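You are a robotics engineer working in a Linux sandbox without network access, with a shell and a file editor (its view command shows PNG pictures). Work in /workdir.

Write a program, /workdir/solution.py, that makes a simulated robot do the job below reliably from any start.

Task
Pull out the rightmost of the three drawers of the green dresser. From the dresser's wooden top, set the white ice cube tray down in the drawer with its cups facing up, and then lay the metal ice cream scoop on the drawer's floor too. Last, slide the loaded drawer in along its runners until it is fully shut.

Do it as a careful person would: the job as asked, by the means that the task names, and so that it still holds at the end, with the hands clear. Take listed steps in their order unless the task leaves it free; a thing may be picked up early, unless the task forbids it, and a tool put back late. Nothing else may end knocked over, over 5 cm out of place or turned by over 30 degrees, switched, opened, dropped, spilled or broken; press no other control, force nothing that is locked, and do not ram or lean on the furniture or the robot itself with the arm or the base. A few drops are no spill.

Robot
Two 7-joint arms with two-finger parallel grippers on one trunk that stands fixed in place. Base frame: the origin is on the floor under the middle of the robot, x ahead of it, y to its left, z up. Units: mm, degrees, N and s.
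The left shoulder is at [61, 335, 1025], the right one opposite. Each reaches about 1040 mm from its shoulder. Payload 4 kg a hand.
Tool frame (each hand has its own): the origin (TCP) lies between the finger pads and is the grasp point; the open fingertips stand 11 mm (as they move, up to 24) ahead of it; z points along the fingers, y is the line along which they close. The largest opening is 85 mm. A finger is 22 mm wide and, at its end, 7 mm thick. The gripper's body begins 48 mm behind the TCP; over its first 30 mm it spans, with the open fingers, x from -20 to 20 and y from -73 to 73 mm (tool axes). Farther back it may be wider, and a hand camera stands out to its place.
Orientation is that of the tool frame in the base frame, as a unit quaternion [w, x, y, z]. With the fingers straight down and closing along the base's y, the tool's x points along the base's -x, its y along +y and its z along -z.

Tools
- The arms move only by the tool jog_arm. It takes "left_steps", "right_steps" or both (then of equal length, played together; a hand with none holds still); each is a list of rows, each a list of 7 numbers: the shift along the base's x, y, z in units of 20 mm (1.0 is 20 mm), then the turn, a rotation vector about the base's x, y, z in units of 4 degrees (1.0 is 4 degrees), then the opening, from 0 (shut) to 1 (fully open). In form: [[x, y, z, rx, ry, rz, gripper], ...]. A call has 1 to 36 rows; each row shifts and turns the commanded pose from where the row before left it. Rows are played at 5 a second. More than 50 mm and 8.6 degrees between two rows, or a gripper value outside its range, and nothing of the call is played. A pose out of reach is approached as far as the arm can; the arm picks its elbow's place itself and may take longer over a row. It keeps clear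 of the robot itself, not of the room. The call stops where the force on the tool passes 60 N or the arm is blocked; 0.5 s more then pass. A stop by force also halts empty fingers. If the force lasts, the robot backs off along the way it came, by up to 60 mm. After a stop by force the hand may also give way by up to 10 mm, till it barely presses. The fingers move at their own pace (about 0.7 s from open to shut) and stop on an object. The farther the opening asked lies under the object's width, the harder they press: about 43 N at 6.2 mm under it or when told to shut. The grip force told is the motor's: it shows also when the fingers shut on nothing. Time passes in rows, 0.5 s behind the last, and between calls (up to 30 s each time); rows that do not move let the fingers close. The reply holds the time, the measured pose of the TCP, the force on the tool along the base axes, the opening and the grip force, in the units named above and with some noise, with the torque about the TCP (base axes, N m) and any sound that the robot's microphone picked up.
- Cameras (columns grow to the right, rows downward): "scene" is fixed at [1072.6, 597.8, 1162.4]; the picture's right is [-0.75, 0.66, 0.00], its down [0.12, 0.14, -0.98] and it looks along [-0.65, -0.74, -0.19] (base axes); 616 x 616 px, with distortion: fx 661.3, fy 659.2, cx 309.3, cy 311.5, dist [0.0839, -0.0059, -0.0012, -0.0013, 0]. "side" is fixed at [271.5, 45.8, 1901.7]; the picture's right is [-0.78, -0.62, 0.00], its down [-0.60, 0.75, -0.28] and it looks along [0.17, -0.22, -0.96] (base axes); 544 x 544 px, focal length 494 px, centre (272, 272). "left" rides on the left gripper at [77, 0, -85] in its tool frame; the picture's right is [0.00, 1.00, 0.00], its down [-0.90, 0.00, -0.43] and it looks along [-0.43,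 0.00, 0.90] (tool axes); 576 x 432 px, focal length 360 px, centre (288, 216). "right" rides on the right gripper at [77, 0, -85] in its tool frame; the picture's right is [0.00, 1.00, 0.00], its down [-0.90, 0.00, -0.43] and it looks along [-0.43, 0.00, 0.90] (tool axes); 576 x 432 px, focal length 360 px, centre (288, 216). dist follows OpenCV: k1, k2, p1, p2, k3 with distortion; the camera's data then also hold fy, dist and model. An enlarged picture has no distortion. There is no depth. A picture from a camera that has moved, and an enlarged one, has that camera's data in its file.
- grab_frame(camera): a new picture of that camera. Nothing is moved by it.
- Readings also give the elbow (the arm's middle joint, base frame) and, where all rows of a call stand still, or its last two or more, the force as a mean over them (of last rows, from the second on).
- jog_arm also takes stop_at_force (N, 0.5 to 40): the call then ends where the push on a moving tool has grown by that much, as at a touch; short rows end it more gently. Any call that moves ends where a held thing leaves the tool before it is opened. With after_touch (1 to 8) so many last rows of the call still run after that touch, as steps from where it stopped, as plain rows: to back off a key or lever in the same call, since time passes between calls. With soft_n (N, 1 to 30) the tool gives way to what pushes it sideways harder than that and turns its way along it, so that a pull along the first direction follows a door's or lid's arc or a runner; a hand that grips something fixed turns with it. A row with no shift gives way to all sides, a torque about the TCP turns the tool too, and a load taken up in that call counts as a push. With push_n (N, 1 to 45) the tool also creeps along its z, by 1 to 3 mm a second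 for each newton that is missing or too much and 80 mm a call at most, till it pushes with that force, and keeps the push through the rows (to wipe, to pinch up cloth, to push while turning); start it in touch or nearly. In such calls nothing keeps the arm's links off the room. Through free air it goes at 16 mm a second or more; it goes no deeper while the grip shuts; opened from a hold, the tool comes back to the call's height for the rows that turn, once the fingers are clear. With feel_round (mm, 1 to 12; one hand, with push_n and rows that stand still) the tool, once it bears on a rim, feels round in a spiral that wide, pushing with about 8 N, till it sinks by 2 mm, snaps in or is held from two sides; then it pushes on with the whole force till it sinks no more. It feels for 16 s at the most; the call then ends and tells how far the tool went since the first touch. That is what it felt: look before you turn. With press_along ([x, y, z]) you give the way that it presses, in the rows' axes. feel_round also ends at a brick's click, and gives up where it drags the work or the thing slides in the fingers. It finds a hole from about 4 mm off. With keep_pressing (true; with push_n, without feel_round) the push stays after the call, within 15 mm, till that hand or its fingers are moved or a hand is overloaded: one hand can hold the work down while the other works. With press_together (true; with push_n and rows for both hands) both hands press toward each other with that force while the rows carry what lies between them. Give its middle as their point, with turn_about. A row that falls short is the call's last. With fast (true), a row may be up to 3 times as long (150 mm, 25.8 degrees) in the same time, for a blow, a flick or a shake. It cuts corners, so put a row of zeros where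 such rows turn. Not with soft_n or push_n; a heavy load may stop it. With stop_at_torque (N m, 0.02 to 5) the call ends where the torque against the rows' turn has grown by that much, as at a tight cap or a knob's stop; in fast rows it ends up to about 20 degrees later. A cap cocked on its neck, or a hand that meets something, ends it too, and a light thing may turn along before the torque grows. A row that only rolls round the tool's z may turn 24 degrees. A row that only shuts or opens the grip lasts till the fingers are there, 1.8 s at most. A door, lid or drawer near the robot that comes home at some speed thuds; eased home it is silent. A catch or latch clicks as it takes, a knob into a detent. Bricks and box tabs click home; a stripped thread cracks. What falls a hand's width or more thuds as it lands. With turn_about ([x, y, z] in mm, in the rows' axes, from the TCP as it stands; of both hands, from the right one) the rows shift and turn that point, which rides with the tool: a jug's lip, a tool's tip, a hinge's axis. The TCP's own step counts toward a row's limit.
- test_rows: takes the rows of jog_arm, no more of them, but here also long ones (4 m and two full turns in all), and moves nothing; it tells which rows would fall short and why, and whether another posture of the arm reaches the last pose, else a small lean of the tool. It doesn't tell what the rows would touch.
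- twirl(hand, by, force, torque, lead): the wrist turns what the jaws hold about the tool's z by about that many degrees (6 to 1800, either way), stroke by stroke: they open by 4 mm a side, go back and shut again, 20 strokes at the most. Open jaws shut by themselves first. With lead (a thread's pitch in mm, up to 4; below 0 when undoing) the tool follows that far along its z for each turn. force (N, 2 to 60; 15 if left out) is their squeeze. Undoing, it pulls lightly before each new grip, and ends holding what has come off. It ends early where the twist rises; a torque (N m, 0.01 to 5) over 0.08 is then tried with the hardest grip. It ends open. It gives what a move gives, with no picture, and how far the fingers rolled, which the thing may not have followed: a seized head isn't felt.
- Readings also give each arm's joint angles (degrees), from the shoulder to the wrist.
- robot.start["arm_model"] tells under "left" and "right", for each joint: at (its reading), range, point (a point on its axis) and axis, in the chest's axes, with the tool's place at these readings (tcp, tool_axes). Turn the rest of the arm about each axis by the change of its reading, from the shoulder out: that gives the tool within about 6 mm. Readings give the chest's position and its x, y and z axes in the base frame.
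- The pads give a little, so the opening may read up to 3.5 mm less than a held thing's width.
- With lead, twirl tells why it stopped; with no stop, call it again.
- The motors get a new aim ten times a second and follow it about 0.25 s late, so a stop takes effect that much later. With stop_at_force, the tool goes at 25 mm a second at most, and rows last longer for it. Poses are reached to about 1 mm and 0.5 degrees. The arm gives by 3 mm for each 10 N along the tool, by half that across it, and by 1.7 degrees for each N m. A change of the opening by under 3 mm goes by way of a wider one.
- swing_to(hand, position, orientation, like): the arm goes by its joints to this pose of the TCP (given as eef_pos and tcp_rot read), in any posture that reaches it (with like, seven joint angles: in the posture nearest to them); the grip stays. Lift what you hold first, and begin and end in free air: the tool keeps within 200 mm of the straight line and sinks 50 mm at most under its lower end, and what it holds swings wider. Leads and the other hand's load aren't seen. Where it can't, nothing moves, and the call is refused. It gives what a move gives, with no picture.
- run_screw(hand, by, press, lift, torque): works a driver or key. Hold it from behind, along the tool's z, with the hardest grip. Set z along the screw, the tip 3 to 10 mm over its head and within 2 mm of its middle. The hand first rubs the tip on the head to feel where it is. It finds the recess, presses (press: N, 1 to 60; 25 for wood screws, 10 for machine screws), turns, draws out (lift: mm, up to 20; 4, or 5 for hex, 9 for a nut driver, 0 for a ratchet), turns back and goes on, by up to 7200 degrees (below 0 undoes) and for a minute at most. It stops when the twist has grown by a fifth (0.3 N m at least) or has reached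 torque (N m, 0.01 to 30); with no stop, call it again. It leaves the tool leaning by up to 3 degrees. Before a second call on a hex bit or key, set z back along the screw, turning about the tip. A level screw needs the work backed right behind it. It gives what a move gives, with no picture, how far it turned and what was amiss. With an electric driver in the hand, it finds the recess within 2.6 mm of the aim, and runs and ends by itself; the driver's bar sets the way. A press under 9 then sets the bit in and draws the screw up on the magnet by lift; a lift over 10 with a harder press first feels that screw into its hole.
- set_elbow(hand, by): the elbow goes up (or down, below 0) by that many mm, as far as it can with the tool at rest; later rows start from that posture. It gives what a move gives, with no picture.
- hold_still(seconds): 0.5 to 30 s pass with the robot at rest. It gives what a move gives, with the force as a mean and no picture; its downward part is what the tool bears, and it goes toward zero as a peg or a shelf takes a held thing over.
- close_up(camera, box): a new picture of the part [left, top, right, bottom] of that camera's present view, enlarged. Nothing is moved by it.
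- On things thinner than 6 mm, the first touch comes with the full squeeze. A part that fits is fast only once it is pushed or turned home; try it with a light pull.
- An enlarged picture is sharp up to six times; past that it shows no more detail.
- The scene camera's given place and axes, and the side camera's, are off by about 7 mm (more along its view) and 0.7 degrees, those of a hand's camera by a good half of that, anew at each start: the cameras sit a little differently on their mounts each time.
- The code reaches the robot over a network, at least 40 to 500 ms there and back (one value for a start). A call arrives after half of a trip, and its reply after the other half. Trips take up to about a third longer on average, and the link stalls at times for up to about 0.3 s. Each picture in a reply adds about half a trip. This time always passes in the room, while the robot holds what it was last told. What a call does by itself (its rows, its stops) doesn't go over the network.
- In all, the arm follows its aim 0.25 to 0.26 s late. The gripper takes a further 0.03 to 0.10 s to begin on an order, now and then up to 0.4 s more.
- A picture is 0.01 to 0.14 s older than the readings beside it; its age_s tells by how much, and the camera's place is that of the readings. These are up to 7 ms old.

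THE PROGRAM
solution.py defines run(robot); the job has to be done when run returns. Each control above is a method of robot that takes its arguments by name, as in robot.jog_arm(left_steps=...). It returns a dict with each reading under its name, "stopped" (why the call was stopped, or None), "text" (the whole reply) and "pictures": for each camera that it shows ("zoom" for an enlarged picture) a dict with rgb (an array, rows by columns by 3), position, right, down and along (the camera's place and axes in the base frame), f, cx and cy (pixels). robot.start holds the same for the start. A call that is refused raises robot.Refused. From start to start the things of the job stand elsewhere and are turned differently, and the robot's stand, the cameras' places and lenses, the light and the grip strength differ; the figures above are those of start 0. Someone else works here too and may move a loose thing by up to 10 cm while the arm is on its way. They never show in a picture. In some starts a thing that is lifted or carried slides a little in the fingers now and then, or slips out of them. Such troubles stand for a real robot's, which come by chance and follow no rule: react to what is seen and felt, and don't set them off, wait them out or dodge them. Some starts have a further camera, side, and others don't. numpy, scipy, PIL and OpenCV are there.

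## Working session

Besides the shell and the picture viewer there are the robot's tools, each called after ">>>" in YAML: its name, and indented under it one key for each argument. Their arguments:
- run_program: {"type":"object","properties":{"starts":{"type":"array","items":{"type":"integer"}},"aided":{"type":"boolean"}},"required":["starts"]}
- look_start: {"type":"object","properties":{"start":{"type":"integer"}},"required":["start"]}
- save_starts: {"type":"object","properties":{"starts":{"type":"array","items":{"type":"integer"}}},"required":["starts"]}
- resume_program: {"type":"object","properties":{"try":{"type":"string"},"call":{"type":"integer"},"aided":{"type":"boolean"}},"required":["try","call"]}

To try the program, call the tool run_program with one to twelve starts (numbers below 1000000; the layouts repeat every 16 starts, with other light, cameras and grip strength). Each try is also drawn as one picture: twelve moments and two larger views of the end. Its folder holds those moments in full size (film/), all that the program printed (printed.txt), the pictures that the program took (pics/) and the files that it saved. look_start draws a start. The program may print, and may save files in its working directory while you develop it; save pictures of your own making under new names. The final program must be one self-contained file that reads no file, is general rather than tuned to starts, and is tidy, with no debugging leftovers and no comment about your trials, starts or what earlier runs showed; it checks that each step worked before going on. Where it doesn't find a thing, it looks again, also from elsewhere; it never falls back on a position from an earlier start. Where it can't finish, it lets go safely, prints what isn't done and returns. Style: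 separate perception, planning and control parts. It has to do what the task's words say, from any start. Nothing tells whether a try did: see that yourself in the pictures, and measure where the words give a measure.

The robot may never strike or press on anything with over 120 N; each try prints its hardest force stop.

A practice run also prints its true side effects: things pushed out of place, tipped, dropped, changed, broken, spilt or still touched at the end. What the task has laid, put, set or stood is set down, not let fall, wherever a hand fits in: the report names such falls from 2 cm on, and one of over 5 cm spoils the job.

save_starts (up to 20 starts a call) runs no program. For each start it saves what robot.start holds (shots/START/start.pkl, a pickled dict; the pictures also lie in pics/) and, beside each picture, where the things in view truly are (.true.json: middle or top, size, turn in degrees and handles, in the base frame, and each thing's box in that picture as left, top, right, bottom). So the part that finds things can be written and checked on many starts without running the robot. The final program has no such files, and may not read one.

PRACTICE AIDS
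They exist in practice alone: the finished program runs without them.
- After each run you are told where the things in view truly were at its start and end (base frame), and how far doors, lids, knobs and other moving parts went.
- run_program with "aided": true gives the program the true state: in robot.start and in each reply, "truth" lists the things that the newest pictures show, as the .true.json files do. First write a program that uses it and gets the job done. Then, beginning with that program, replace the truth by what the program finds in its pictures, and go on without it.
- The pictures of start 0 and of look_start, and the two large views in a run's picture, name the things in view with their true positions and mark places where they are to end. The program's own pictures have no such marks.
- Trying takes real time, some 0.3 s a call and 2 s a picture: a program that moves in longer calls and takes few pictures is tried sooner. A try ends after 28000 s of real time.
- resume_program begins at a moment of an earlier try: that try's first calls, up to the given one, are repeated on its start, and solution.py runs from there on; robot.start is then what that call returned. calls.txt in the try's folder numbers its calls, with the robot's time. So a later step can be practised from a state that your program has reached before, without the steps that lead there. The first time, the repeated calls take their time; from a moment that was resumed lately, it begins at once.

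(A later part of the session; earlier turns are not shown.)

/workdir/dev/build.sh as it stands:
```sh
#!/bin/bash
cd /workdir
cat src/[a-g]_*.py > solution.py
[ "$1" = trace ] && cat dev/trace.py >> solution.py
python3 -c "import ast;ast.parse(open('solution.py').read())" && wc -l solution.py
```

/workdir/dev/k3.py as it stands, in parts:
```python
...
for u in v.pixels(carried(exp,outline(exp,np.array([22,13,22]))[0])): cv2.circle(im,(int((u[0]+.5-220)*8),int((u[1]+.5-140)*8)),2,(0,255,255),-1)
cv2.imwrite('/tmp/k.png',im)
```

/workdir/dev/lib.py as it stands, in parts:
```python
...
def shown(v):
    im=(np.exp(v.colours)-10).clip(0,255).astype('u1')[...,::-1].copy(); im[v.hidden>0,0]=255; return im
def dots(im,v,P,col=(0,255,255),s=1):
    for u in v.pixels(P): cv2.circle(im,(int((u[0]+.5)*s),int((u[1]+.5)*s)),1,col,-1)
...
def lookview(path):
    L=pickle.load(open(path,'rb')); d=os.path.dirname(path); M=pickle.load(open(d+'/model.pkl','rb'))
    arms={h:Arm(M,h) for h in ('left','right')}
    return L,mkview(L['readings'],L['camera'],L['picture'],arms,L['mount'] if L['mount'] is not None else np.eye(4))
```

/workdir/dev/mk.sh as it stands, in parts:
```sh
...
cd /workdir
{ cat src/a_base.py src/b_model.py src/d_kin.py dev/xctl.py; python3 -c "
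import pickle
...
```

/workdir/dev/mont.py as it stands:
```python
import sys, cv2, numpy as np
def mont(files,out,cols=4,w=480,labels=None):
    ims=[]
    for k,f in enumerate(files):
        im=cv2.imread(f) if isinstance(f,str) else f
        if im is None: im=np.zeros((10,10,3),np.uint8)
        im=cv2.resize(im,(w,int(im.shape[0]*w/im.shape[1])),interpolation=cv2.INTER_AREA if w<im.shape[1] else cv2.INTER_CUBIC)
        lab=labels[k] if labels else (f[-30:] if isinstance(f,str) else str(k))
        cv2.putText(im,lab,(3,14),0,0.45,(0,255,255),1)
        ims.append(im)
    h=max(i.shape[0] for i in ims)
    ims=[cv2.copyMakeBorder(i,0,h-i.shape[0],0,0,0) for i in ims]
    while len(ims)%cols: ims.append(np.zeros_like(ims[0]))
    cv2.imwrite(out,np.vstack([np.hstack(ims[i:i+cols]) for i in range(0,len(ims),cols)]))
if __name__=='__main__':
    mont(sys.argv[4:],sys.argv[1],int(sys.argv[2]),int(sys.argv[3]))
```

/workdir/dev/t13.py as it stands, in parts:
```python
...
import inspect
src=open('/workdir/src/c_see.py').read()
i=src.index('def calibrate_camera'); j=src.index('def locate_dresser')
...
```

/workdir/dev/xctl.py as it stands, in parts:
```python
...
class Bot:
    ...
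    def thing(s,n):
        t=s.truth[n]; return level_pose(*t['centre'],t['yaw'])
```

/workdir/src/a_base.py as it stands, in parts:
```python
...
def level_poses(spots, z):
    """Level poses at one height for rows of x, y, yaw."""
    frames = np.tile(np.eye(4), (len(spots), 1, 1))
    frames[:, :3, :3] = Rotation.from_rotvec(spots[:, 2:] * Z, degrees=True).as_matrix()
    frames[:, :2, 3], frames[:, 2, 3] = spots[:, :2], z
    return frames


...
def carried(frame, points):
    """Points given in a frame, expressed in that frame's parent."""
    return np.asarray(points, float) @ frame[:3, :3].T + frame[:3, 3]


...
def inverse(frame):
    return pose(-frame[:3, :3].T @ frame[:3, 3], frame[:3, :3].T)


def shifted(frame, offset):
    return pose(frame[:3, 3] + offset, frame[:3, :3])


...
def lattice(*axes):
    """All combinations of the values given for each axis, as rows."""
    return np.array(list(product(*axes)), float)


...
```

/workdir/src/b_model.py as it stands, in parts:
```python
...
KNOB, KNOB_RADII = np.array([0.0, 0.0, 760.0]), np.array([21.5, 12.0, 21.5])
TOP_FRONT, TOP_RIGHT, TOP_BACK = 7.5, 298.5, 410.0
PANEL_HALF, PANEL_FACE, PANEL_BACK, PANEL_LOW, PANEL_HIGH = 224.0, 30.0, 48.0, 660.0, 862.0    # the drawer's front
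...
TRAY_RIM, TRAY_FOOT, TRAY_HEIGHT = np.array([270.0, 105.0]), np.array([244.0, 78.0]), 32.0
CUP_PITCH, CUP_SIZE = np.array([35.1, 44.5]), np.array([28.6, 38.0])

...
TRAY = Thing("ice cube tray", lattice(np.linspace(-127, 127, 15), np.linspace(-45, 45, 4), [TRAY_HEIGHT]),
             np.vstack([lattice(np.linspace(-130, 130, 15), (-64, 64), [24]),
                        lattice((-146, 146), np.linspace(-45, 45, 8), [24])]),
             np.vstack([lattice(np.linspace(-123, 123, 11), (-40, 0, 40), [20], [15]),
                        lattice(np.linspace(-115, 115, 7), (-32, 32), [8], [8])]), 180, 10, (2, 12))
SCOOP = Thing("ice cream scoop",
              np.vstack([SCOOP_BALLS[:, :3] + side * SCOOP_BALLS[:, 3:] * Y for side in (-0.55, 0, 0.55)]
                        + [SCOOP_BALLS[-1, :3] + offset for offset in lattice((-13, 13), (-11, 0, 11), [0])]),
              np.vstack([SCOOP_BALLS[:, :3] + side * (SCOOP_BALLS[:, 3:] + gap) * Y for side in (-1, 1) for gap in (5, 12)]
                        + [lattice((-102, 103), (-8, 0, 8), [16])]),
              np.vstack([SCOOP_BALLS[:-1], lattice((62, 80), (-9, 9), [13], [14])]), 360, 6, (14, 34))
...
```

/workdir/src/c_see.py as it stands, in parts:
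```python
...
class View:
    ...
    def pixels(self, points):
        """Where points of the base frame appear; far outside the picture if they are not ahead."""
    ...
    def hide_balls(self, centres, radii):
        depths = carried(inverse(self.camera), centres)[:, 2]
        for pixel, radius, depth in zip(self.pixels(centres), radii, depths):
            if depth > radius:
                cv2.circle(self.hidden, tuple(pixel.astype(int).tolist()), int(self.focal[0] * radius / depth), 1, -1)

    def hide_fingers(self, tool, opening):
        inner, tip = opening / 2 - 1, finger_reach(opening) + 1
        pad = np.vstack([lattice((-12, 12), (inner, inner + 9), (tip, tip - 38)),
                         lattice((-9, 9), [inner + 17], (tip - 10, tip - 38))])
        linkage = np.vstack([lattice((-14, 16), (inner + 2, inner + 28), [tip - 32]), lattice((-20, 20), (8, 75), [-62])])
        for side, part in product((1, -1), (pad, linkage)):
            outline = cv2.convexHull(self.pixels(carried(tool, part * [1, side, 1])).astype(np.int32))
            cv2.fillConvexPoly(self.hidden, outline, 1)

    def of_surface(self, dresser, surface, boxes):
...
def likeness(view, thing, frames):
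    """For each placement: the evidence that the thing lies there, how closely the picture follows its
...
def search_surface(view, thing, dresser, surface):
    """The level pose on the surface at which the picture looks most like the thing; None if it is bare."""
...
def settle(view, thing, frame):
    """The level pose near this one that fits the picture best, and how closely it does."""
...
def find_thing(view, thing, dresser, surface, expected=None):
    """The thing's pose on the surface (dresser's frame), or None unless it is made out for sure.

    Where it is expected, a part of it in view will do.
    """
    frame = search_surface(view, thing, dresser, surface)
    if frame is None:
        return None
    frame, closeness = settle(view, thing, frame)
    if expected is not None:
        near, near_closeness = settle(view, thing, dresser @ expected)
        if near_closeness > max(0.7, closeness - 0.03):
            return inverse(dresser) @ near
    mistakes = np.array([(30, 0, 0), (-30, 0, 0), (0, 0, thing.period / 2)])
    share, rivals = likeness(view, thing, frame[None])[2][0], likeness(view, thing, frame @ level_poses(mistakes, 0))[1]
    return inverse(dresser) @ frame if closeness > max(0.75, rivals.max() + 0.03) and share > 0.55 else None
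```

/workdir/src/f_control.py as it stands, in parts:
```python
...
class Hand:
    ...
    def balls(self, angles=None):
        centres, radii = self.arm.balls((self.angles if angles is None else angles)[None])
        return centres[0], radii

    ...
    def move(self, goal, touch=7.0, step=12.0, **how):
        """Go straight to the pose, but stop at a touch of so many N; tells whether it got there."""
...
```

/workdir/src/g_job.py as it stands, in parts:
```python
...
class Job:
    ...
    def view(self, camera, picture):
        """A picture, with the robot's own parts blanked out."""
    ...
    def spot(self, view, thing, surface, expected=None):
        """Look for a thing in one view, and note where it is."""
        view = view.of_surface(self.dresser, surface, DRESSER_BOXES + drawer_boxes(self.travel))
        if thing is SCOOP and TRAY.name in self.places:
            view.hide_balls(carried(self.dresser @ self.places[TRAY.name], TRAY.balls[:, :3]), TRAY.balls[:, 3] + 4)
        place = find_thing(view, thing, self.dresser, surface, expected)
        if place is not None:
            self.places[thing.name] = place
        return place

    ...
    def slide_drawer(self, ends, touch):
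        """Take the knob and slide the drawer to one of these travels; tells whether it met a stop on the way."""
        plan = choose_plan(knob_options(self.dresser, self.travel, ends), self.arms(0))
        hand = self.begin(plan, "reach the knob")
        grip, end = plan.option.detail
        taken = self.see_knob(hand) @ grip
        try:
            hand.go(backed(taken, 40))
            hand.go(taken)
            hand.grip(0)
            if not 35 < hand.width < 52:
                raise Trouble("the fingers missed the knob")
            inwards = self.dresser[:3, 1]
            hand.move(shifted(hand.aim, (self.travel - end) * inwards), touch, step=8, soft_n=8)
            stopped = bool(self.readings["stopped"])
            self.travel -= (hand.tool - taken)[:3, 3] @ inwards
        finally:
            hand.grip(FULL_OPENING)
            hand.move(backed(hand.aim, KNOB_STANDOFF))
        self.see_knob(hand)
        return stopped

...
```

```bash
cd /workdir; cut -c1-230 runs/011_start0/printed.txt | grep -v "truth drawer" | head -170
```

```text
  [2] t8 l [-268.4 -681.9 1199.9] F[0.7 0.1 0.1] w85.1  swing x1 dq 2.1
  [3] t10 r [ 428.6    7.5 1200.2] F[ 0.5 -0.2  0.1] w85.5  swing x1 dq 2.3
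      dresser [ 546.  -180.1    0.  -134.7] (cpu 3)
  [5] t18 l [-51.4 -52.8 773.9] F[ 0.2  0.8 -0.7] w85.1  swing x1 dq 1.1
  [6] picture left [ 76.3  -0.7 -83.7]
         truth scoop [-101.1  146.2  920.  -150.3] tilt 0
  [7] t21 l [-29.4 -30.3 768. ] F[ 0.1 -0.2  0.5] w85.1  move ok off[0.9 0.2]
  [8] t24 l [ -2.1  -1.9 761.1] F[-0.1 -0.2 -0.3] w85.1  move ok off[1.1 0.2]
  [9] t26 l [ -3.   -2.1 760.5] F[-1.7  2.7  0.2] w43.4  grip 0
  [10] t38 l [  -5.  -268.4  760.8] F[ 2.7 -4.5 -0.4] w43.4  move SHORT off[3.  0.3]
  [11] t39 l [  -4.5 -271.2  761. ] F[-0.1  0.   0. ] w84.9  grip 85
  [12] t43 l [ -55.1 -323.3  774.8] F[0.2 0.2 0.5] w84.9  move ok off[2.2 0.2]
  [13] picture left [ 76.4  -0.9 -83.4]
         truth scoop [-101.1  146.2  920.  -150.3] tilt 0
      knob [  -3.5 -266.5  760.5]
  [16] t54 l [ -69.6  -50.5 1287.3] F[ 0.9 -1.1 -0.1] w84.9  swing x2 dq 0.5
  [17] picture left [ 75.8   0.3 -83.9]
         truth scoop [-101.1  146.2  920.  -150.3] tilt 0
         settle  tray [161.2 185.  920.   87.7] close 0.97 share 1.00
      spot  tray z920 -> [161.2 185.  920.   87.7]
         settle scoop [ -99.1  144.8  920.  -148.7] close 0.91 share 1.00
      spot scoop z920 -> [ -99.1  144.8  920.  -148.7]
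      PLAN right cost 33 DRAWER g4 tcp[-35.   0.] lean[-0.  0.] closing y entry[  25.  -106.5  730.     0. ] goal[  55.  -106.5  688.     0. ] (cpu 3)
  [18] t64 l [-268.2 -681.4 1200.2] F[ 0.7 -0.3  0.1] w84.9  swing x1 dq 1.0
  [23] t82 r [ 159.5  149.6 1063. ] F[0.2 0.2 1.1] w85.5  swing x2 dq 0.9
  [24] t83 r [ 159.6  149.7 1062.9] F[0.4 0.3 0.6] w85.5  move ok off[0.3 0.1]
  [25] picture right [ 75.8   0.7 -83.8]
         truth scoop [-101.1  146.2  920.  -150.3] tilt 0
         settle  tray [159.7 185.8 920.   87.7] close 0.94 share 1.00
         settle  tray [159.7 185.8 920.   87.7] close 0.94 share 1.00
      spot  tray z920 -> [159.7 185.8 920.   87.7] exp [161.2 185.  920.   87.7]
  [26] t90 r [158.  150.6 986.2] F[ 0.1 -1.4  0.4] w30.1  move ok off[0.8 0.1]
  [27] picture right [ 76.2   0.9 -83.9]
         truth scoop [-101.1  146.2  920.  -150.3] tilt 0
         met 0.19
         settle  tray [ 57.7 203.6 920.  103.5] close 0.00 share 0.32
         met 0.13
         settle  tray [166.4 181.6 920.   90.3] close -0.00 share 0.47
      spot  tray z920 -> None exp [159.7 185.8 920.   87.7]
  [28] t93 r [157.8 150.5 986.6] F[ 0.3 -0.7 -0.5] w30.1  grip 30
  [29] t96 r [ 158.5  150.8 1022.5] F[ 0.2 -0.2  0.3] w30.1  move ok off[0.6 0.1]
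  [30] t98 r [ 159.1  150.7 1049.8] F[-0.1  0.2 -0.1] w30.1  move ok off[0.9 0.1]
  [31] t99 r [ 159.3  150.7 1049.3] F[ 0.   0.6 -0.5] w85.2  grip 85
Trouble: the ice cube tray is not where it was
  [32] picture right [ 75.7   0.9 -83.7]
         truth scoop [-101.1  146.2  920.  -150.3] tilt 0
         settle  tray [ 73.2 213.9 920.   89.7] close 0.91 share 0.75
      spot  tray z920 -> [ 73.2 213.9 920.   89.7]
         settle scoop [ 95.2 166.  920.  -82. ] close 0.97 share 0.25
      spot scoop z920 -> None
      PLAN right cost 49 DRAWER g6 tcp[-2.  0.] lean[ 8. -0.] closing y entry[  25.  -106.5  730.     0. ] goal[  55.  -106.5  688.     0. ] (cpu 2)
  [33] t107 r [  73.2  156.5 1064.3] F[ 0.8  0.2 -0.8] w85.2  swing x1 dq 1.4
  [34] t108 r [  73.3  156.5 1064.5] F[-0.1  0.2  0.5] w85.2  move ok off[0.5 0.2]
  [35] picture right [ 76.1   0.9 -83.6]
         truth scoop [-101.1  146.2  920.  -150.3] tilt 0
         settle  tray [ 73.2 213.6 920.   89.7] close 0.85 share 1.00
         settle  tray [ 73.1 213.6 920.   89.7] close 0.85 share 1.00
      spot  tray z920 -> [ 73.1 213.6 920.   89.7] exp [ 73.2 213.9 920.   89.7]
  [36] t115 r [ 73.4 209.8 989.7] F[0.5 0.  0.6] w29.8  move ok off[0.7 0.4]
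  [37] picture right [ 76.4   1.  -83.8]
         truth scoop [-101.1  146.2  920.  -150.3] tilt 0
         met 0.80
         settle  tray [ 73.4 248.4 920.   89.7] close 0.97 share 0.57
         settle  tray [ 73.3 213.3 920.   89.7] close 0.75 share 0.57
      spot  tray z920 -> [ 73.4 248.4 920.   89.7] exp [ 73.1 213.6 920.   89.7] (cpu 2)
  [38] t119 r [ 73.1 209.7 990.1] F[-0.9  0.5  0.1] w29.8  grip 30
  [39] t121 r [  72.7  209.  1025.9] F[-0.1  0.1 -0.3] w29.8  move ok off[0.5 0.3]
  [40] t123 r [  72.9  205.4 1050.4] F[0.1 0.1 0.1] w29.8  move ok off[0.8 0.3]
  [41] t125 r [  72.5  205.3 1050.2] F[ 0.  -0.9  0.4] w85.1  grip 85
Trouble: the ice cube tray is not where it was
  [42] picture right [ 76.3   0.5 -83.5]
         truth scoop [-101.1  146.2  920.  -150.3] tilt 0
         settle  tray [ 73.4 213.7 920.   89.7] close 0.91 share 0.87
      spot  tray z920 -> None
      spot  tray z688 -> None
  [44] t133 r [ 428.9    7.4 1200.1] F[-0.1  0.2 -0.5] w85.1  swing x2 dq 0.5
  [45] t137 l [ -69.4  -49.9 1287.2] F[-0.4  0.2 -0.1] w84.9  swing x1 dq 1.6
  [46] picture left [ 76.    0.4 -84. ]
         truth scoop [-101.1  146.2  920.  -150.3] tilt 0
         settle  tray [ 75.1 213.2 920.   89.6] close 0.96 share 1.00
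      spot  tray z920 -> [ 75.1 213.2 920.   89.6]
         settle scoop [ -99.5  144.6  920.  -149.8] close 0.93 share 1.00
      spot scoop z920 -> [ -99.5  144.6  920.  -149.8]
      PLAN right cost 50 DRAWER g6 tcp[-2.  0.] lean[ 8. -0.] closing y entry[  25.  -106.5  730.     0. ] goal[  55.  -106.5  688.     0. ] (cpu 2)
  [47] t146 l [-268.4 -682.5 1200.3] F[ 0.5  0.4 -0.5] w84.9  swing x1 dq 2.2
  [49] t150 r [  74.5  155.7 1064.3] F[ 1.  -1.  -1.4] w85.1  swing x2 dq 0.5
  [50] t151 r [  75.6  156.2 1064.7] F[ 0.1  0.6 -0.1] w85.1  move ok off[0.6 0.2]
  [51] picture right [ 76.1   1.  -83.7]
         truth scoop [-101.1  146.2  920.  -150.3] tilt 0
         settle  tray [ 73.3 214.  920.   89.7] close 0.84 share 1.00
         settle  tray [ 73.3 214.  920.   89.7] close 0.84 share 1.00
      spot  tray z920 -> [ 73.3 214.  920.   89.7] exp [ 75.1 213.2 920.   89.6]
  [52] t158 r [ 73.8 210.8 990. ] F[ 0.5  0.7 -0.2] w29.5  move ok off[1.2 0.2]
  [53] picture right [ 76.4   0.8 -83.4]
         truth scoop [-101.1  146.2  920.  -150.3] tilt 0
         met 0.78
         settle  tray [ 73.4 248.5 920.   89.8] close 0.97 share 0.57
         met 0.78
         settle  tray [ 73.4 213.4 920.   89.7] close 0.74 share 0.57
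      spot  tray z920 -> [ 73.4 248.5 920.   89.8] exp [ 73.3 214.  920.   89.7]
  [54] t162 r [ 73.7 210.4 990.2] F[-0.6  0.3  0.3] w29.5  grip 30
  [55] t164 r [  73.4  210.1 1026.3] F[ 0.3 -0.5 -0.1] w29.5  move ok off[0.8 0.3]
  [56] t166 r [  73.7  205.7 1049.4] F[0.4 0.8 1.1] w29.5  move ok off[0.9 0.2]
  [57] t167 r [  73.8  205.9 1049.3] F[-0.2  0.2 -0.7] w85.2  grip 85
Trouble: the ice cube tray is not where it was
  [58] picture right [ 76.2   0.8 -83.3]
         truth scoop [-101.1  146.2  920.  -150.3] tilt 0
         settle  tray [ 73.2 213.7 920.   89.7] close 0.91 share 0.82
      spot  tray z920 -> None
      spot  tray z688 -> None
  [60] t174 r [ 429.5    7.4 1200.5] F[-0.7 -0.7 -0.3] w85.2  swing x2 dq 2.2
  [61] t179 l [ -70.9  -50.1 1287.4] F[0.1 0.2 0.2] w84.9  swing x1 dq 1.1
  [62] picture left [ 75.8   0.9 -83.7]
         truth scoop [-101.1  146.2  920.  -150.3] tilt 0
         settle  tray [ 75.1 213.  920.   89.6] close 0.96 share 1.00
      spot  tray z920 -> [ 75.1 213.  920.   89.6]
         settle scoop [-100.7  144.   920.  -149.5] close 0.94 share 1.00
      spot scoop z920 -> [-100.7  144.   920.  -149.5]
      PLAN right cost 49 DRAWER g6 tcp[-2.  0.] lean[ 8. -0.] closing y entry[  25.  -106.5  730.     0. ] goal[  55.  -106.5  688.     0. ]
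  [63] t188 l [-268.7 -681.1 1200.5] F[ 0.1  0.3 -0.8] w84.9  swing x1 dq 0.9
  [65] t192 r [  74.1  156.5 1064.9] F[ 0.4 -0.3  0.1] w85.2  swing x2 dq 0.3
  [66] t193 r [  75.1  155.8 1064.9] F[0.9 0.2 0.2] w85.2  move ok off[0.2 0.2]
  [67] picture right [ 76.2   0.5 -83.5]
         truth scoop [-101.1  146.2  920.  -150.3] tilt 0
         settle  tray [ 73.3 213.6 920.   89.7] close 0.86 share 1.00
         settle  tray [ 73.3 213.6 920.   89.7] close 0.86 share 1.00
      spot  tray z920 -> [ 73.3 213.6 920.   89.7] exp [ 75.1 213.  920.   89.6]
  [68] t200 r [ 73.2 209.5 989.2] F[ 0.7  0.2 -0.4] w29.6  move ok off[0.5 0.2]
  [69] picture right [ 76.3   0.1 -83.8]
         truth scoop [-101.1  146.2  920.  -150.3] tilt 0
         met 0.22
         settle  tray [ 76.  226.5 920.   86.6] close 0.00 share 0.55
         met 0.81
         settle  tray [ 73.3 213.8 920.   89.7] close 0.78 share 0.55
      spot  tray z920 -> [ 73.3 213.8 920.   89.7] exp [ 73.3 213.6 920.   89.7]
  [70] t203 r [ 73.6 208.9 989.5] F[-0.6 -0.7 -0.2] w29.6  move ok off[0.7 0.1]
  [71] t206 r [ 73.3 211.8 955. ] F[0.1 0.4 0.5] w29.6  move ok off[0.8 0.1]
  [72] t208 r [ 73.3 211.6 955.4] F[0.6 0.1 0.9] w4.9  grip 0
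  [73] t210 r [ 72.9 212.  997.3] F[ 0.   0.2 -1.2] w4.9  move ok off[0.6 0.1]
  [74] t212 r [ 71.  181.  997.3] F[ 0.3  0.6 -0.2] w0.0 stopped in row 4 (right hand): the held thing left the tool; the commanded pose is now the measured one move SHORT off[161.9   0.1]
  [75] t214 r [ 71.3 181.1 997.3] F[-0.2 -0.1 -0.1] w30.0  grip 30
  [76] t216 r [  71.5  180.8 1034.1] F[-0.3 -0.3 -0.2] w30.0  move ok off[1.  0.2]
  [77] t218 r [  70.   179.4 1050. ] F[ 0.1 -0.4 -0.5] w30.0  move ok off[1.1 0.1]
  [78] t220 r [  70.3  179.2 1049.6] F[0.1 0.  0. ] w84.8  grip 85
Trouble: the ice cube tray slipped out of the fingers
  [79] picture right [ 76.2   0.8 -83.2]
         truth scoop [-101.1  146.2  920.  -150.3] tilt 0
         settle  tray [ 72.5 204.2 920.   89.5] close 0.89 share 0.87
      spot  tray z920 -> None
      spot  tray z688 -> None
  [81] t227 r [ 429.     7.6 1200.2] F[ 0.8  0.6 -0.3] w84.8  swing x2 dq 2.5
  [82] t231 l [ -70.2  -49.1 1287.3] F[-0.1 -0.4  0. ] w84.9  swing x1 dq 1.4
  [83] picture left [ 76.1   0.3 -84. ]
         truth scoop [-101.1  146.2  920.  -150.3] tilt 0
         settle  tray [ 74.1 204.3 920.   89.5] close 0.96 share 1.00
      spot  tray z920 -> [ 74.1 204.3 920.   89.5]
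         settle scoop [-100.   145.5  920.  -149.5] close 0.93 share 1.00
      spot scoop z920 -> [-100.   145.5  920.  -149.5]
      PLAN right cost 36 DRAWER g6 tcp[-2.  0.] lean[ 8. -0.] closing y entry[  25.  -106.5  730.     0. ] goal[  55.  -106.5  688.     0. ]
  [84] t239 l [-268.6 -681.3 1199.9] F[0.6 0.4 0. ] w84.9  swing x1 dq 1.8
  [85] t242 r [  74.7  147.4 1065. ] F[-0.4 -0.3  0.5] w84.8  swing x1 dq 0.9
  [86] t244 r [  73.9  147.2 1064.8] F[-0.3  0.3  0.3] w84.8  move ok off[0.1 0.2]
  [87] picture right [ 75.9   0.8 -83.3]
         truth scoop [-101.1  146.2  920.  -150.3] tilt 0
         settle  tray [ 72.5 204.4 920.   89.5] close 0.86 share 1.00
         settle  tray [ 72.5 204.4 920.   89.5] close 0.87 share 1.00
      spot  tray z920 -> [ 72.5 204.4 920.   89.5] exp [ 74.1 204.3 920.   89.5]
  [88] t251 r [ 73.2 199.9 988.4] F[ 0.2 -0.5  0.2] w30.4  move ok off[1.5 0.3]
  [89] picture right [ 76.3   0.7 -83.4]
         truth scoop [-101.1  146.2  920.  -150.3] tilt 0
```

View /workdir/runs/011_start0/film.png

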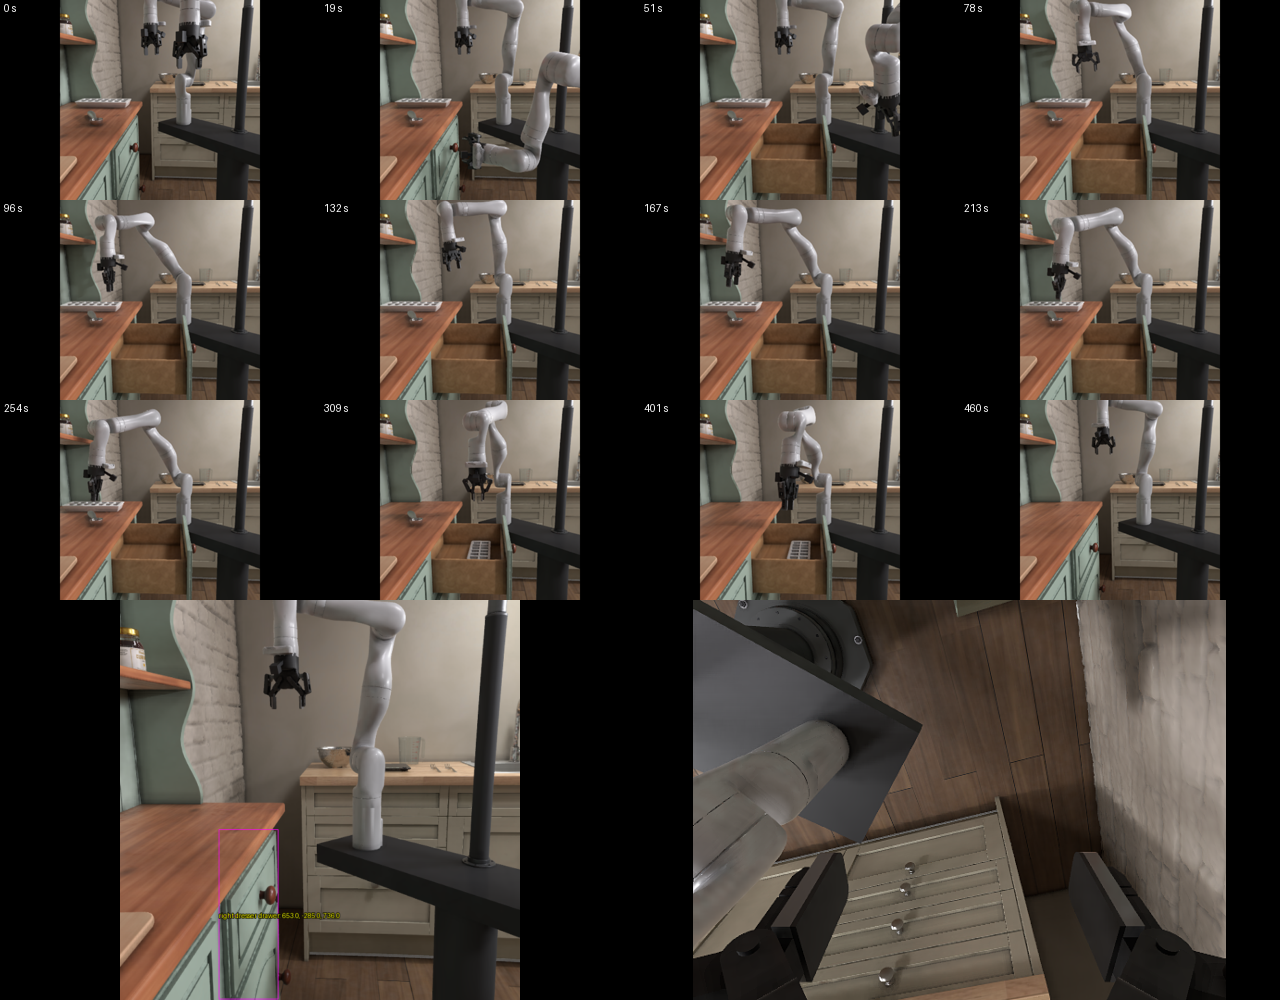

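```bash
cd /workdir; cut -c1-230 runs/011_start0/printed.txt | grep -v "truth " | sed -n '150,215p'; cat > dev/lk.py <<'E'
from lib import *
# lk.py run n... : montage of looks with mask + truth + places
run=sys.argv[1]; out=[]
for n in sys.argv[2:]:
    L,v=lookview(glob.glob(f'/workdir/runs/{run}*/look{int(n):03d}.pkl')[0]); im=shown(v)
    for th in (TRAY,SCOOP):
        if th.name in L['places']:
            f=L['dresser']@L['places'][th.name]; dots(im,v,carried(f,th.inner),(0,255,0)); dots(im,v,carried(f,th.outer),(0,0,255))
    cv2.putText(im,n,(5,20),0,.7,(0,255,255),2); out.append(im)
while len(out)%2: out.append(out[0]*0)
cv2.imwrite('/tmp/k.png',np.vstack([np.hstack(out[i:i+2]) for i in range(0,len(out),2)]))
E
cd dev; python3 lk.py 011 35 37 42 134
```

```text
  [89] picture right [ 76.3   0.7 -83.4]
         met 0.27
         settle  tray [ 70.3 216.7 920.   92. ] close 0.00 share 0.57
         met 0.72
         settle  tray [ 72.2 204.2 920.   89.6] close 0.74 share 0.55
      spot  tray z920 -> [ 72.2 204.2 920.   89.6] exp [ 72.5 204.4 920.   89.5]
  [90] t254 r [ 73.1 199.7 988.8] F[-0.5 -0.1 -0.2] w30.4  move ok off[1.2 0.2]
  [91] t257 r [ 72.7 202.7 955.7] F[-0.1  0.1 -1.1] w30.4  move ok off[0.6 0.2]
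  [92] t258 r [ 72.5 202.5 955.8] F[-0.5 -1.   0.3] w4.8  grip 0
  [93] t261 r [ 72.4 202.6 996.9] F[-0.3  0.3 -0.9] w4.8  move ok off[0.9 0.2]
  [94] t269 r [ 58.4  16.2 996.6] F[-0.4  0.2 -1. ] w4.8  move ok off[1.5 0.2]
  [95] t276 r [  22.3 -108.4  996.2] F[-0.4 -0.3 -0.6] w4.8  move ok off[2.7 0.1]
  [96] t286 r [  22.2 -106.9  764.4] F[ 0.   0.7 -0.5] w4.8  move ok off[1.8 0.1]
  [97] t288 r [  51.8 -106.8  764.8] F[-0.1 -0.4 -1.1] w4.8  move ok off[1.7 0.1]
  [98] t291 r [  52.1 -107.7  723.7] F[-0.4 -0.2  0.4] w4.8 stopped in row 13 (right hand): the force on the tool changed by as much as was asked; the commanded pose now lies on the row's li move SHORT off[8.1 0.2]
  [99] t293 r [  52.  -107.7  723.8] F[ 1.2 -0.1 -0.7] w29.8  grip 30
  [100] t295 r [  52.2 -107.1  760.9] F[-0.2  0.5 -0.2] w29.8  move ok off[1.4 0. ]
  [101] t296 r [  53.6 -105.8  768.1] F[-0.1  0.2 -0.3] w29.8  move ok off[2.4 0.2]
  [102] t298 r [  24.3 -106.1  766. ] F[0.5 0.4 0.5] w29.8  move ok off[1.2 0.3]
  [103] t308 r [  23.4 -106.1  999. ] F[0.1 0.3 1.1] w29.8  move ok off[1.3 0.2]
  [104] t311 r [  16.1 -106.9 1049.7] F[ 0.3  0.3 -1. ] w29.8  move ok off[0.5 0.2]
  [105] t313 r [  16.3 -106.9 1049.5] F[0.2 0.  0.2] w84.8  grip 85
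  [106] picture right [ 77.7   0.8 -83.8]
         met 0.83
         settle  tray [  52.8 -106.6  688.    -0. ] close 0.96 share 0.87
         met 0.83
         settle  tray [  52.8 -106.6  688.    -0. ] close 0.96 share 0.87
      spot  tray z688 -> [  52.8 -106.6  688.    -0. ] exp [  55.  -106.5  688.     0. ]
  [107] picture right [ 77.7   0.8 -83.8]
      spot scoop z920 -> None
         settle scoop [185.  -88.5 688.  -18.5] close 0.98 share 0.11
      spot scoop z688 -> None
  [108] t320 r [ 429.3    6.7 1200.3] F[1.  0.2 0.6] w84.8  swing x1 dq 1.6
  [109] t324 l [ -70.1  -49.7 1287.6] F[ 0.1 -0.9  0.4] w84.9  swing x1 dq 0.6
  [110] picture left [ 76.3   0.6 -83.6]
         settle scoop [-100.   145.5  920.  -149.5] close 0.93 share 1.00
      spot scoop z920 -> [-100.   145.5  920.  -149.5]
      PLAN right cost 61 DRAWER g10 tcp[-25.   3.] lean[  0. -10.] closing y entry[-140.  -100.5  730.  -110. ] goal[-140.   -70.5  688.   -90. ] (cpu 3)
  [111] t333 l [-269.1 -681.2 1200. ] F[0.1 0.9 0.7] w84.9  swing x1 dq 1.5
  [113] t338 r [ -67.6  133.3 1058.2] F[0.  0.4 0.5] w84.8  swing x2 dq 0.3
  [114] t339 r [ -67.1  133.5 1058.4] F[ 0.4  0.6 -0.3] w84.8  move ok off[0.2 0.1]
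  [115] picture right [ 77.3   0.9 -82.9]
         settle scoop [-100.   147.5  920.  -148.7] close 0.95 share 0.92
         settle scoop [ -99.4  147.   920.  -149. ] close 0.95 share 0.92
      spot scoop z920 -> [ -99.4  147.   920.  -149. ] exp [-100.   145.5  920.  -149.5]
  [116] t345 r [-72.5 151.5 983.5] F[ 1.4 -0.4  0.2] w42.0  move ok off[1.1 0.1]
  [117] picture right [ 77.    0.9 -83.1]
         settle scoop [-102.   147.5  920.  -150. ] close 0.95 share 0.83
         settle scoop [ -97.   150.8  920.  -150. ] close 0.95 share 0.89
      spot scoop z920 -> [ -97.   150.8  920.  -150. ] exp [ -99.4  147.   920.  -149. ]
  [118] t349 r [-70.2 155.2 983.6] F[ 0.4 -0.7 -0.2] w42.0  move ok off[0.8 0. ]
  [119] t352 r [-73.1 161.2 949.9] F[-0.5 -0.3  0.9] w42.0  move ok off[0.8 0. ]
  [120] t353 r [-73.2 161.  950.2] F[-0.7 -0.7  1. ] w27.9  grip 0
  [121] t356 r [-72.8 159.7 992.9] F[-0.1 -0.7 -2.3] w27.9  move ok off[1.7 0.1]
  [122] t363 r [-87.4   8.4 992.6] F[ 0.1  0.4 -1. ] w27.9  move ok off[1.7 0.3]
  [123] t367 r [-128.   -78.6  991.2] F[ 0.4 -0.5 -1. ] w27.9  move ok off[1.1 0.2]
  [124] t377 r [-129.8  -77.8  760.3] F[ 0.  -0.2 -1.1] w27.9  move ok off[1.2 0.2]
  [125] t380 r [-137.4  -45.3  759.8] F[ 0.9 -0.2 -0.6] w27.2  move ok off[0.5 0.3]
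  [126] t383 r [-137.7  -45.   717.9] F[ 0.2  0.2 -0.5] w26.7 stopped in row 13 (right hand): the force on the tool changed by as much as was asked; the commanded pose now lies on the row's li move SHORT off[8.  0.2]
  [127] t385 r [-137.   -45.   717.8] F[-0.3 -1.  -0.3] w42.0  grip 42
  [128] t387 r [-136.5  -45.4  753. ] F[-0.8 -0.8 -0.4] w42.0  move ok off[1.5 0. ]
  [129] t388 r [-136.1  -45.4  759.3] F[ 0.4 -0.5  0. ] w42.0  move ok off[1.1 0.4]
  [130] t391 r [-128.2  -78.4  759.8] F[-0.1 -0.2 -0.8] w42.0  move ok off[0.6 0.3]
  [131] t401 r [-127.2  -77.9  991.5] F[-0.6 -0.7  0. ] w42.0  move ok off[1.6 0.2]
  [132] t404 r [-119.1  -81.  1048.1] F[ 0.   0.5 -0.1] w42.0  move ok off[1.2 0.3]
  [133] t406 r [-119.1  -80.9 1048.2] F[ 0.1  1.2 -0.1] w85.0  grip 85
```

View /tmp/k.png

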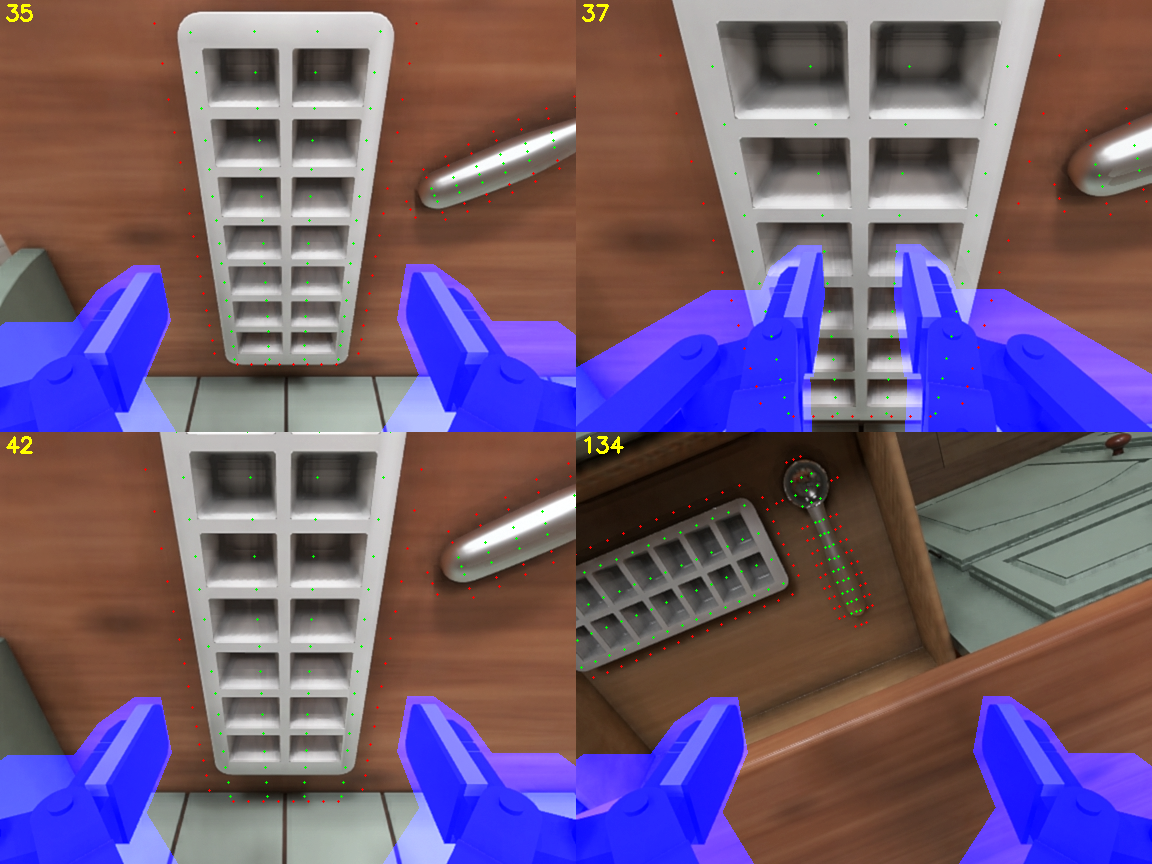

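```bash
cd /workdir/dev; cat > k4.py <<'E'
from lib import *
for n,px in ((35,[(100,377),(450,377)]),(42,[(130,361),(380,361)])):
    L,v=lookview(f'../runs/011_start0/look{n:03d}.pkl'); cam=inverse(L['dresser'])@v.camera
    for p in px:
        r=cam[:3,:3]@np.r_[(np.array(p)-v.centre)/v.focal,1]; print(n,cam[:3,3]+r*(920-cam[2,3])/r[2])
E
python3 k4.py; python3 lk.py 011 17 27 117 138
```

```text
35 [271.6 417.1 920. ]
35 [-99.3 419.7 920. ]
42 [221.9 417.4 920. ]
42 [-15.8 418.9 920. ]
```

View /tmp/k.png

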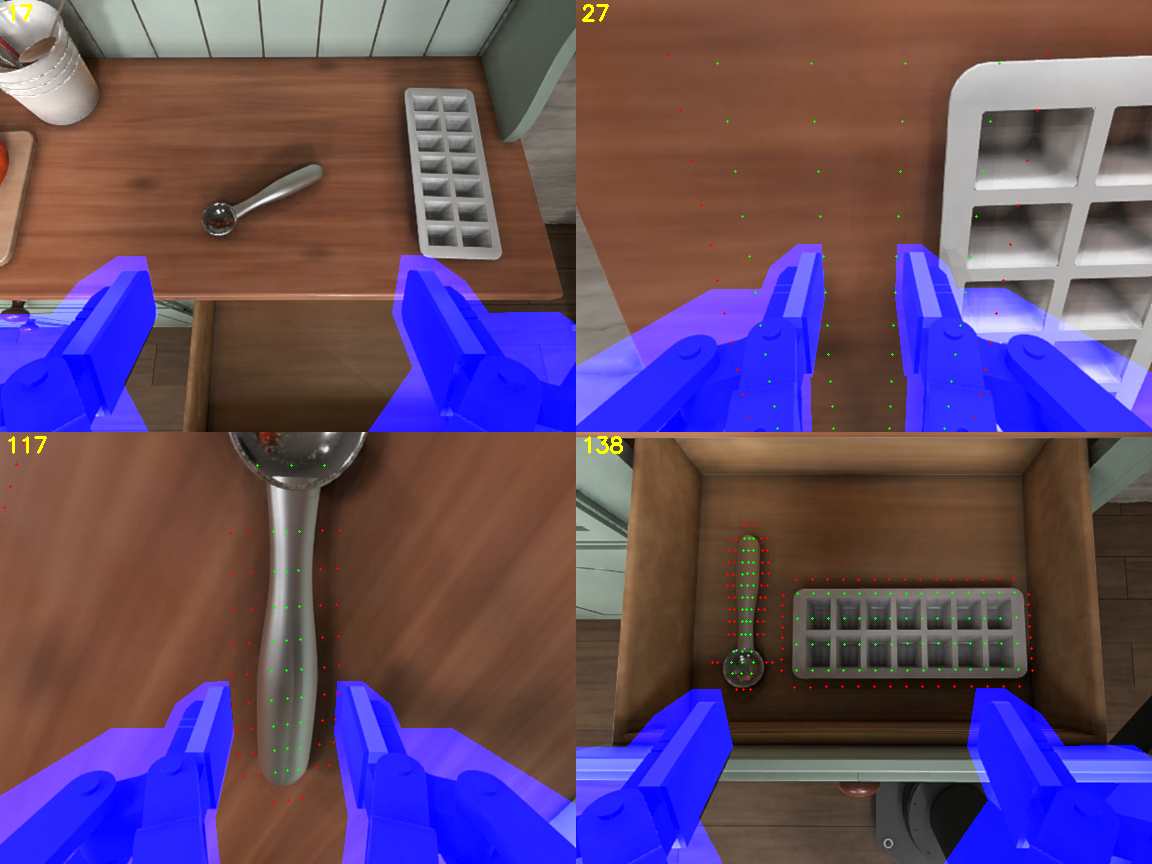

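```bash
cd /workdir; python3 - <<'E'
def sub(p,a,b):
    s=open(p).read(); assert s.count(a)==1,(p,a,s.count(a)); open(p,'w').write(s.replace(a,b))
sub('src/b_model.py',"""(-64, 64), [24]),
                        lattice((-146, 146), np.linspace(-45, 45, 8), [24])]),""","""(-67, 67), [27]),
                        lattice((-150, 150), np.linspace(-45, 45, 8), [27])]),""")
sub('src/b_model.py',"7.5, 298.5, 410.0","7.5, 298.5, 415.0")
sub('src/c_see.py',"""    def hide_fingers(self, tool, opening):""","""    def hide_shape(self, corners):
        cv2.fillConvexPoly(self.hidden, cv2.convexHull(self.pixels(corners).astype(np.int32)), 1)

    def hide_fingers(self, tool, opening):""")
sub('src/c_see.py',"""            outline = cv2.convexHull(self.pixels(carried(tool, part * [1, side, 1])).astype(np.int32))
            cv2.fillConvexPoly(self.hidden, outline, 1)
""","""            self.hide_shape(carried(tool, part * [1, side, 1]))
""")
sub('src/g_job.py',"""            view.hide_balls(carried(self.dresser @ self.places[TRAY.name], TRAY.balls[:, :3]), TRAY.balls[:, 3] + 4)
""","""            view.hide_shape(carried(self.dresser @ self.places[TRAY.name], TRAY_CORNERS))
""")
sub('src/b_model.py',"""CUP_PITCH, CUP_SIZE""","""TRAY_CORNERS = np.vstack([lattice((-140, 140), (-57, 57), [TRAY_HEIGHT]), lattice((-128, 128), (-45, 45), [0])])
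CUP_PITCH, CUP_SIZE""")
sub('src/c_see.py',"""    frame = search_surface(view, thing, dresser, surface)
    if frame is None:
        return None
    frame, closeness = settle(view, thing, frame)
    if expected is not None:
        near, near_closeness = settle(view, thing, dresser @ expected)
        if near_closeness > max(0.7, closeness - 0.03):
            return inverse(dresser) @ near
    mistakes = np.array([(30, 0, 0), (-30, 0, 0), (0, 0, thing.period / 2)])
    share, rivals = likeness(view, thing, frame[None])[2][0], likeness(view, thing, frame @ level_poses(mistakes, 0))[1]
    return inverse(dresser) @ frame if closeness > max(0.75, rivals.max() + 0.03) and share > 0.55 else None
""","""    frame = search_surface(view, thing, dresser, surface)
    if frame is None:
        return None
    frame, closeness = settle(view, thing, frame)
    mistakes = np.array([(30, 0, 0), (-30, 0, 0), (0, 0, thing.period / 2)])
    share, rivals = likeness(view, thing, frame[None])[2][0], likeness(view, thing, frame @ level_poses(mistakes, 0))[1]
    sure = closeness > max(0.7, rivals.max() + 0.03) and share > 0.55
    if expected is not None:
        near, near_closeness = settle(view, thing, dresser @ expected)
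        if near_closeness > max(0.62, sure * closeness - 0.04):
            return inverse(dresser) @ near
    return inverse(dresser) @ frame if sure else None
""")
sub('src/g_job.py',"""            hand.move(shifted(hand.aim, (self.travel - end) * inwards), touch, step=8, soft_n=8)
            stopped = bool(self.readings["stopped"])
            self.travel -= (hand.tool - taken)[:3, 3] @ inwards
""","""            for short, step in ((25, 8), (0, 1.5)):
                way, before = self.travel - end, hand.tool
                hand.move(shifted(hand.aim, (way - np.clip(way, -short, short)) * inwards), touch, step, soft_n=8)
                self.travel -= (hand.tool - before)[:3, 3] @ inwards
                stopped = bool(self.readings["stopped"])
                if stopped:
                    break
""")
E
dev/build.sh trace
```

```text
1354 solution.py
```

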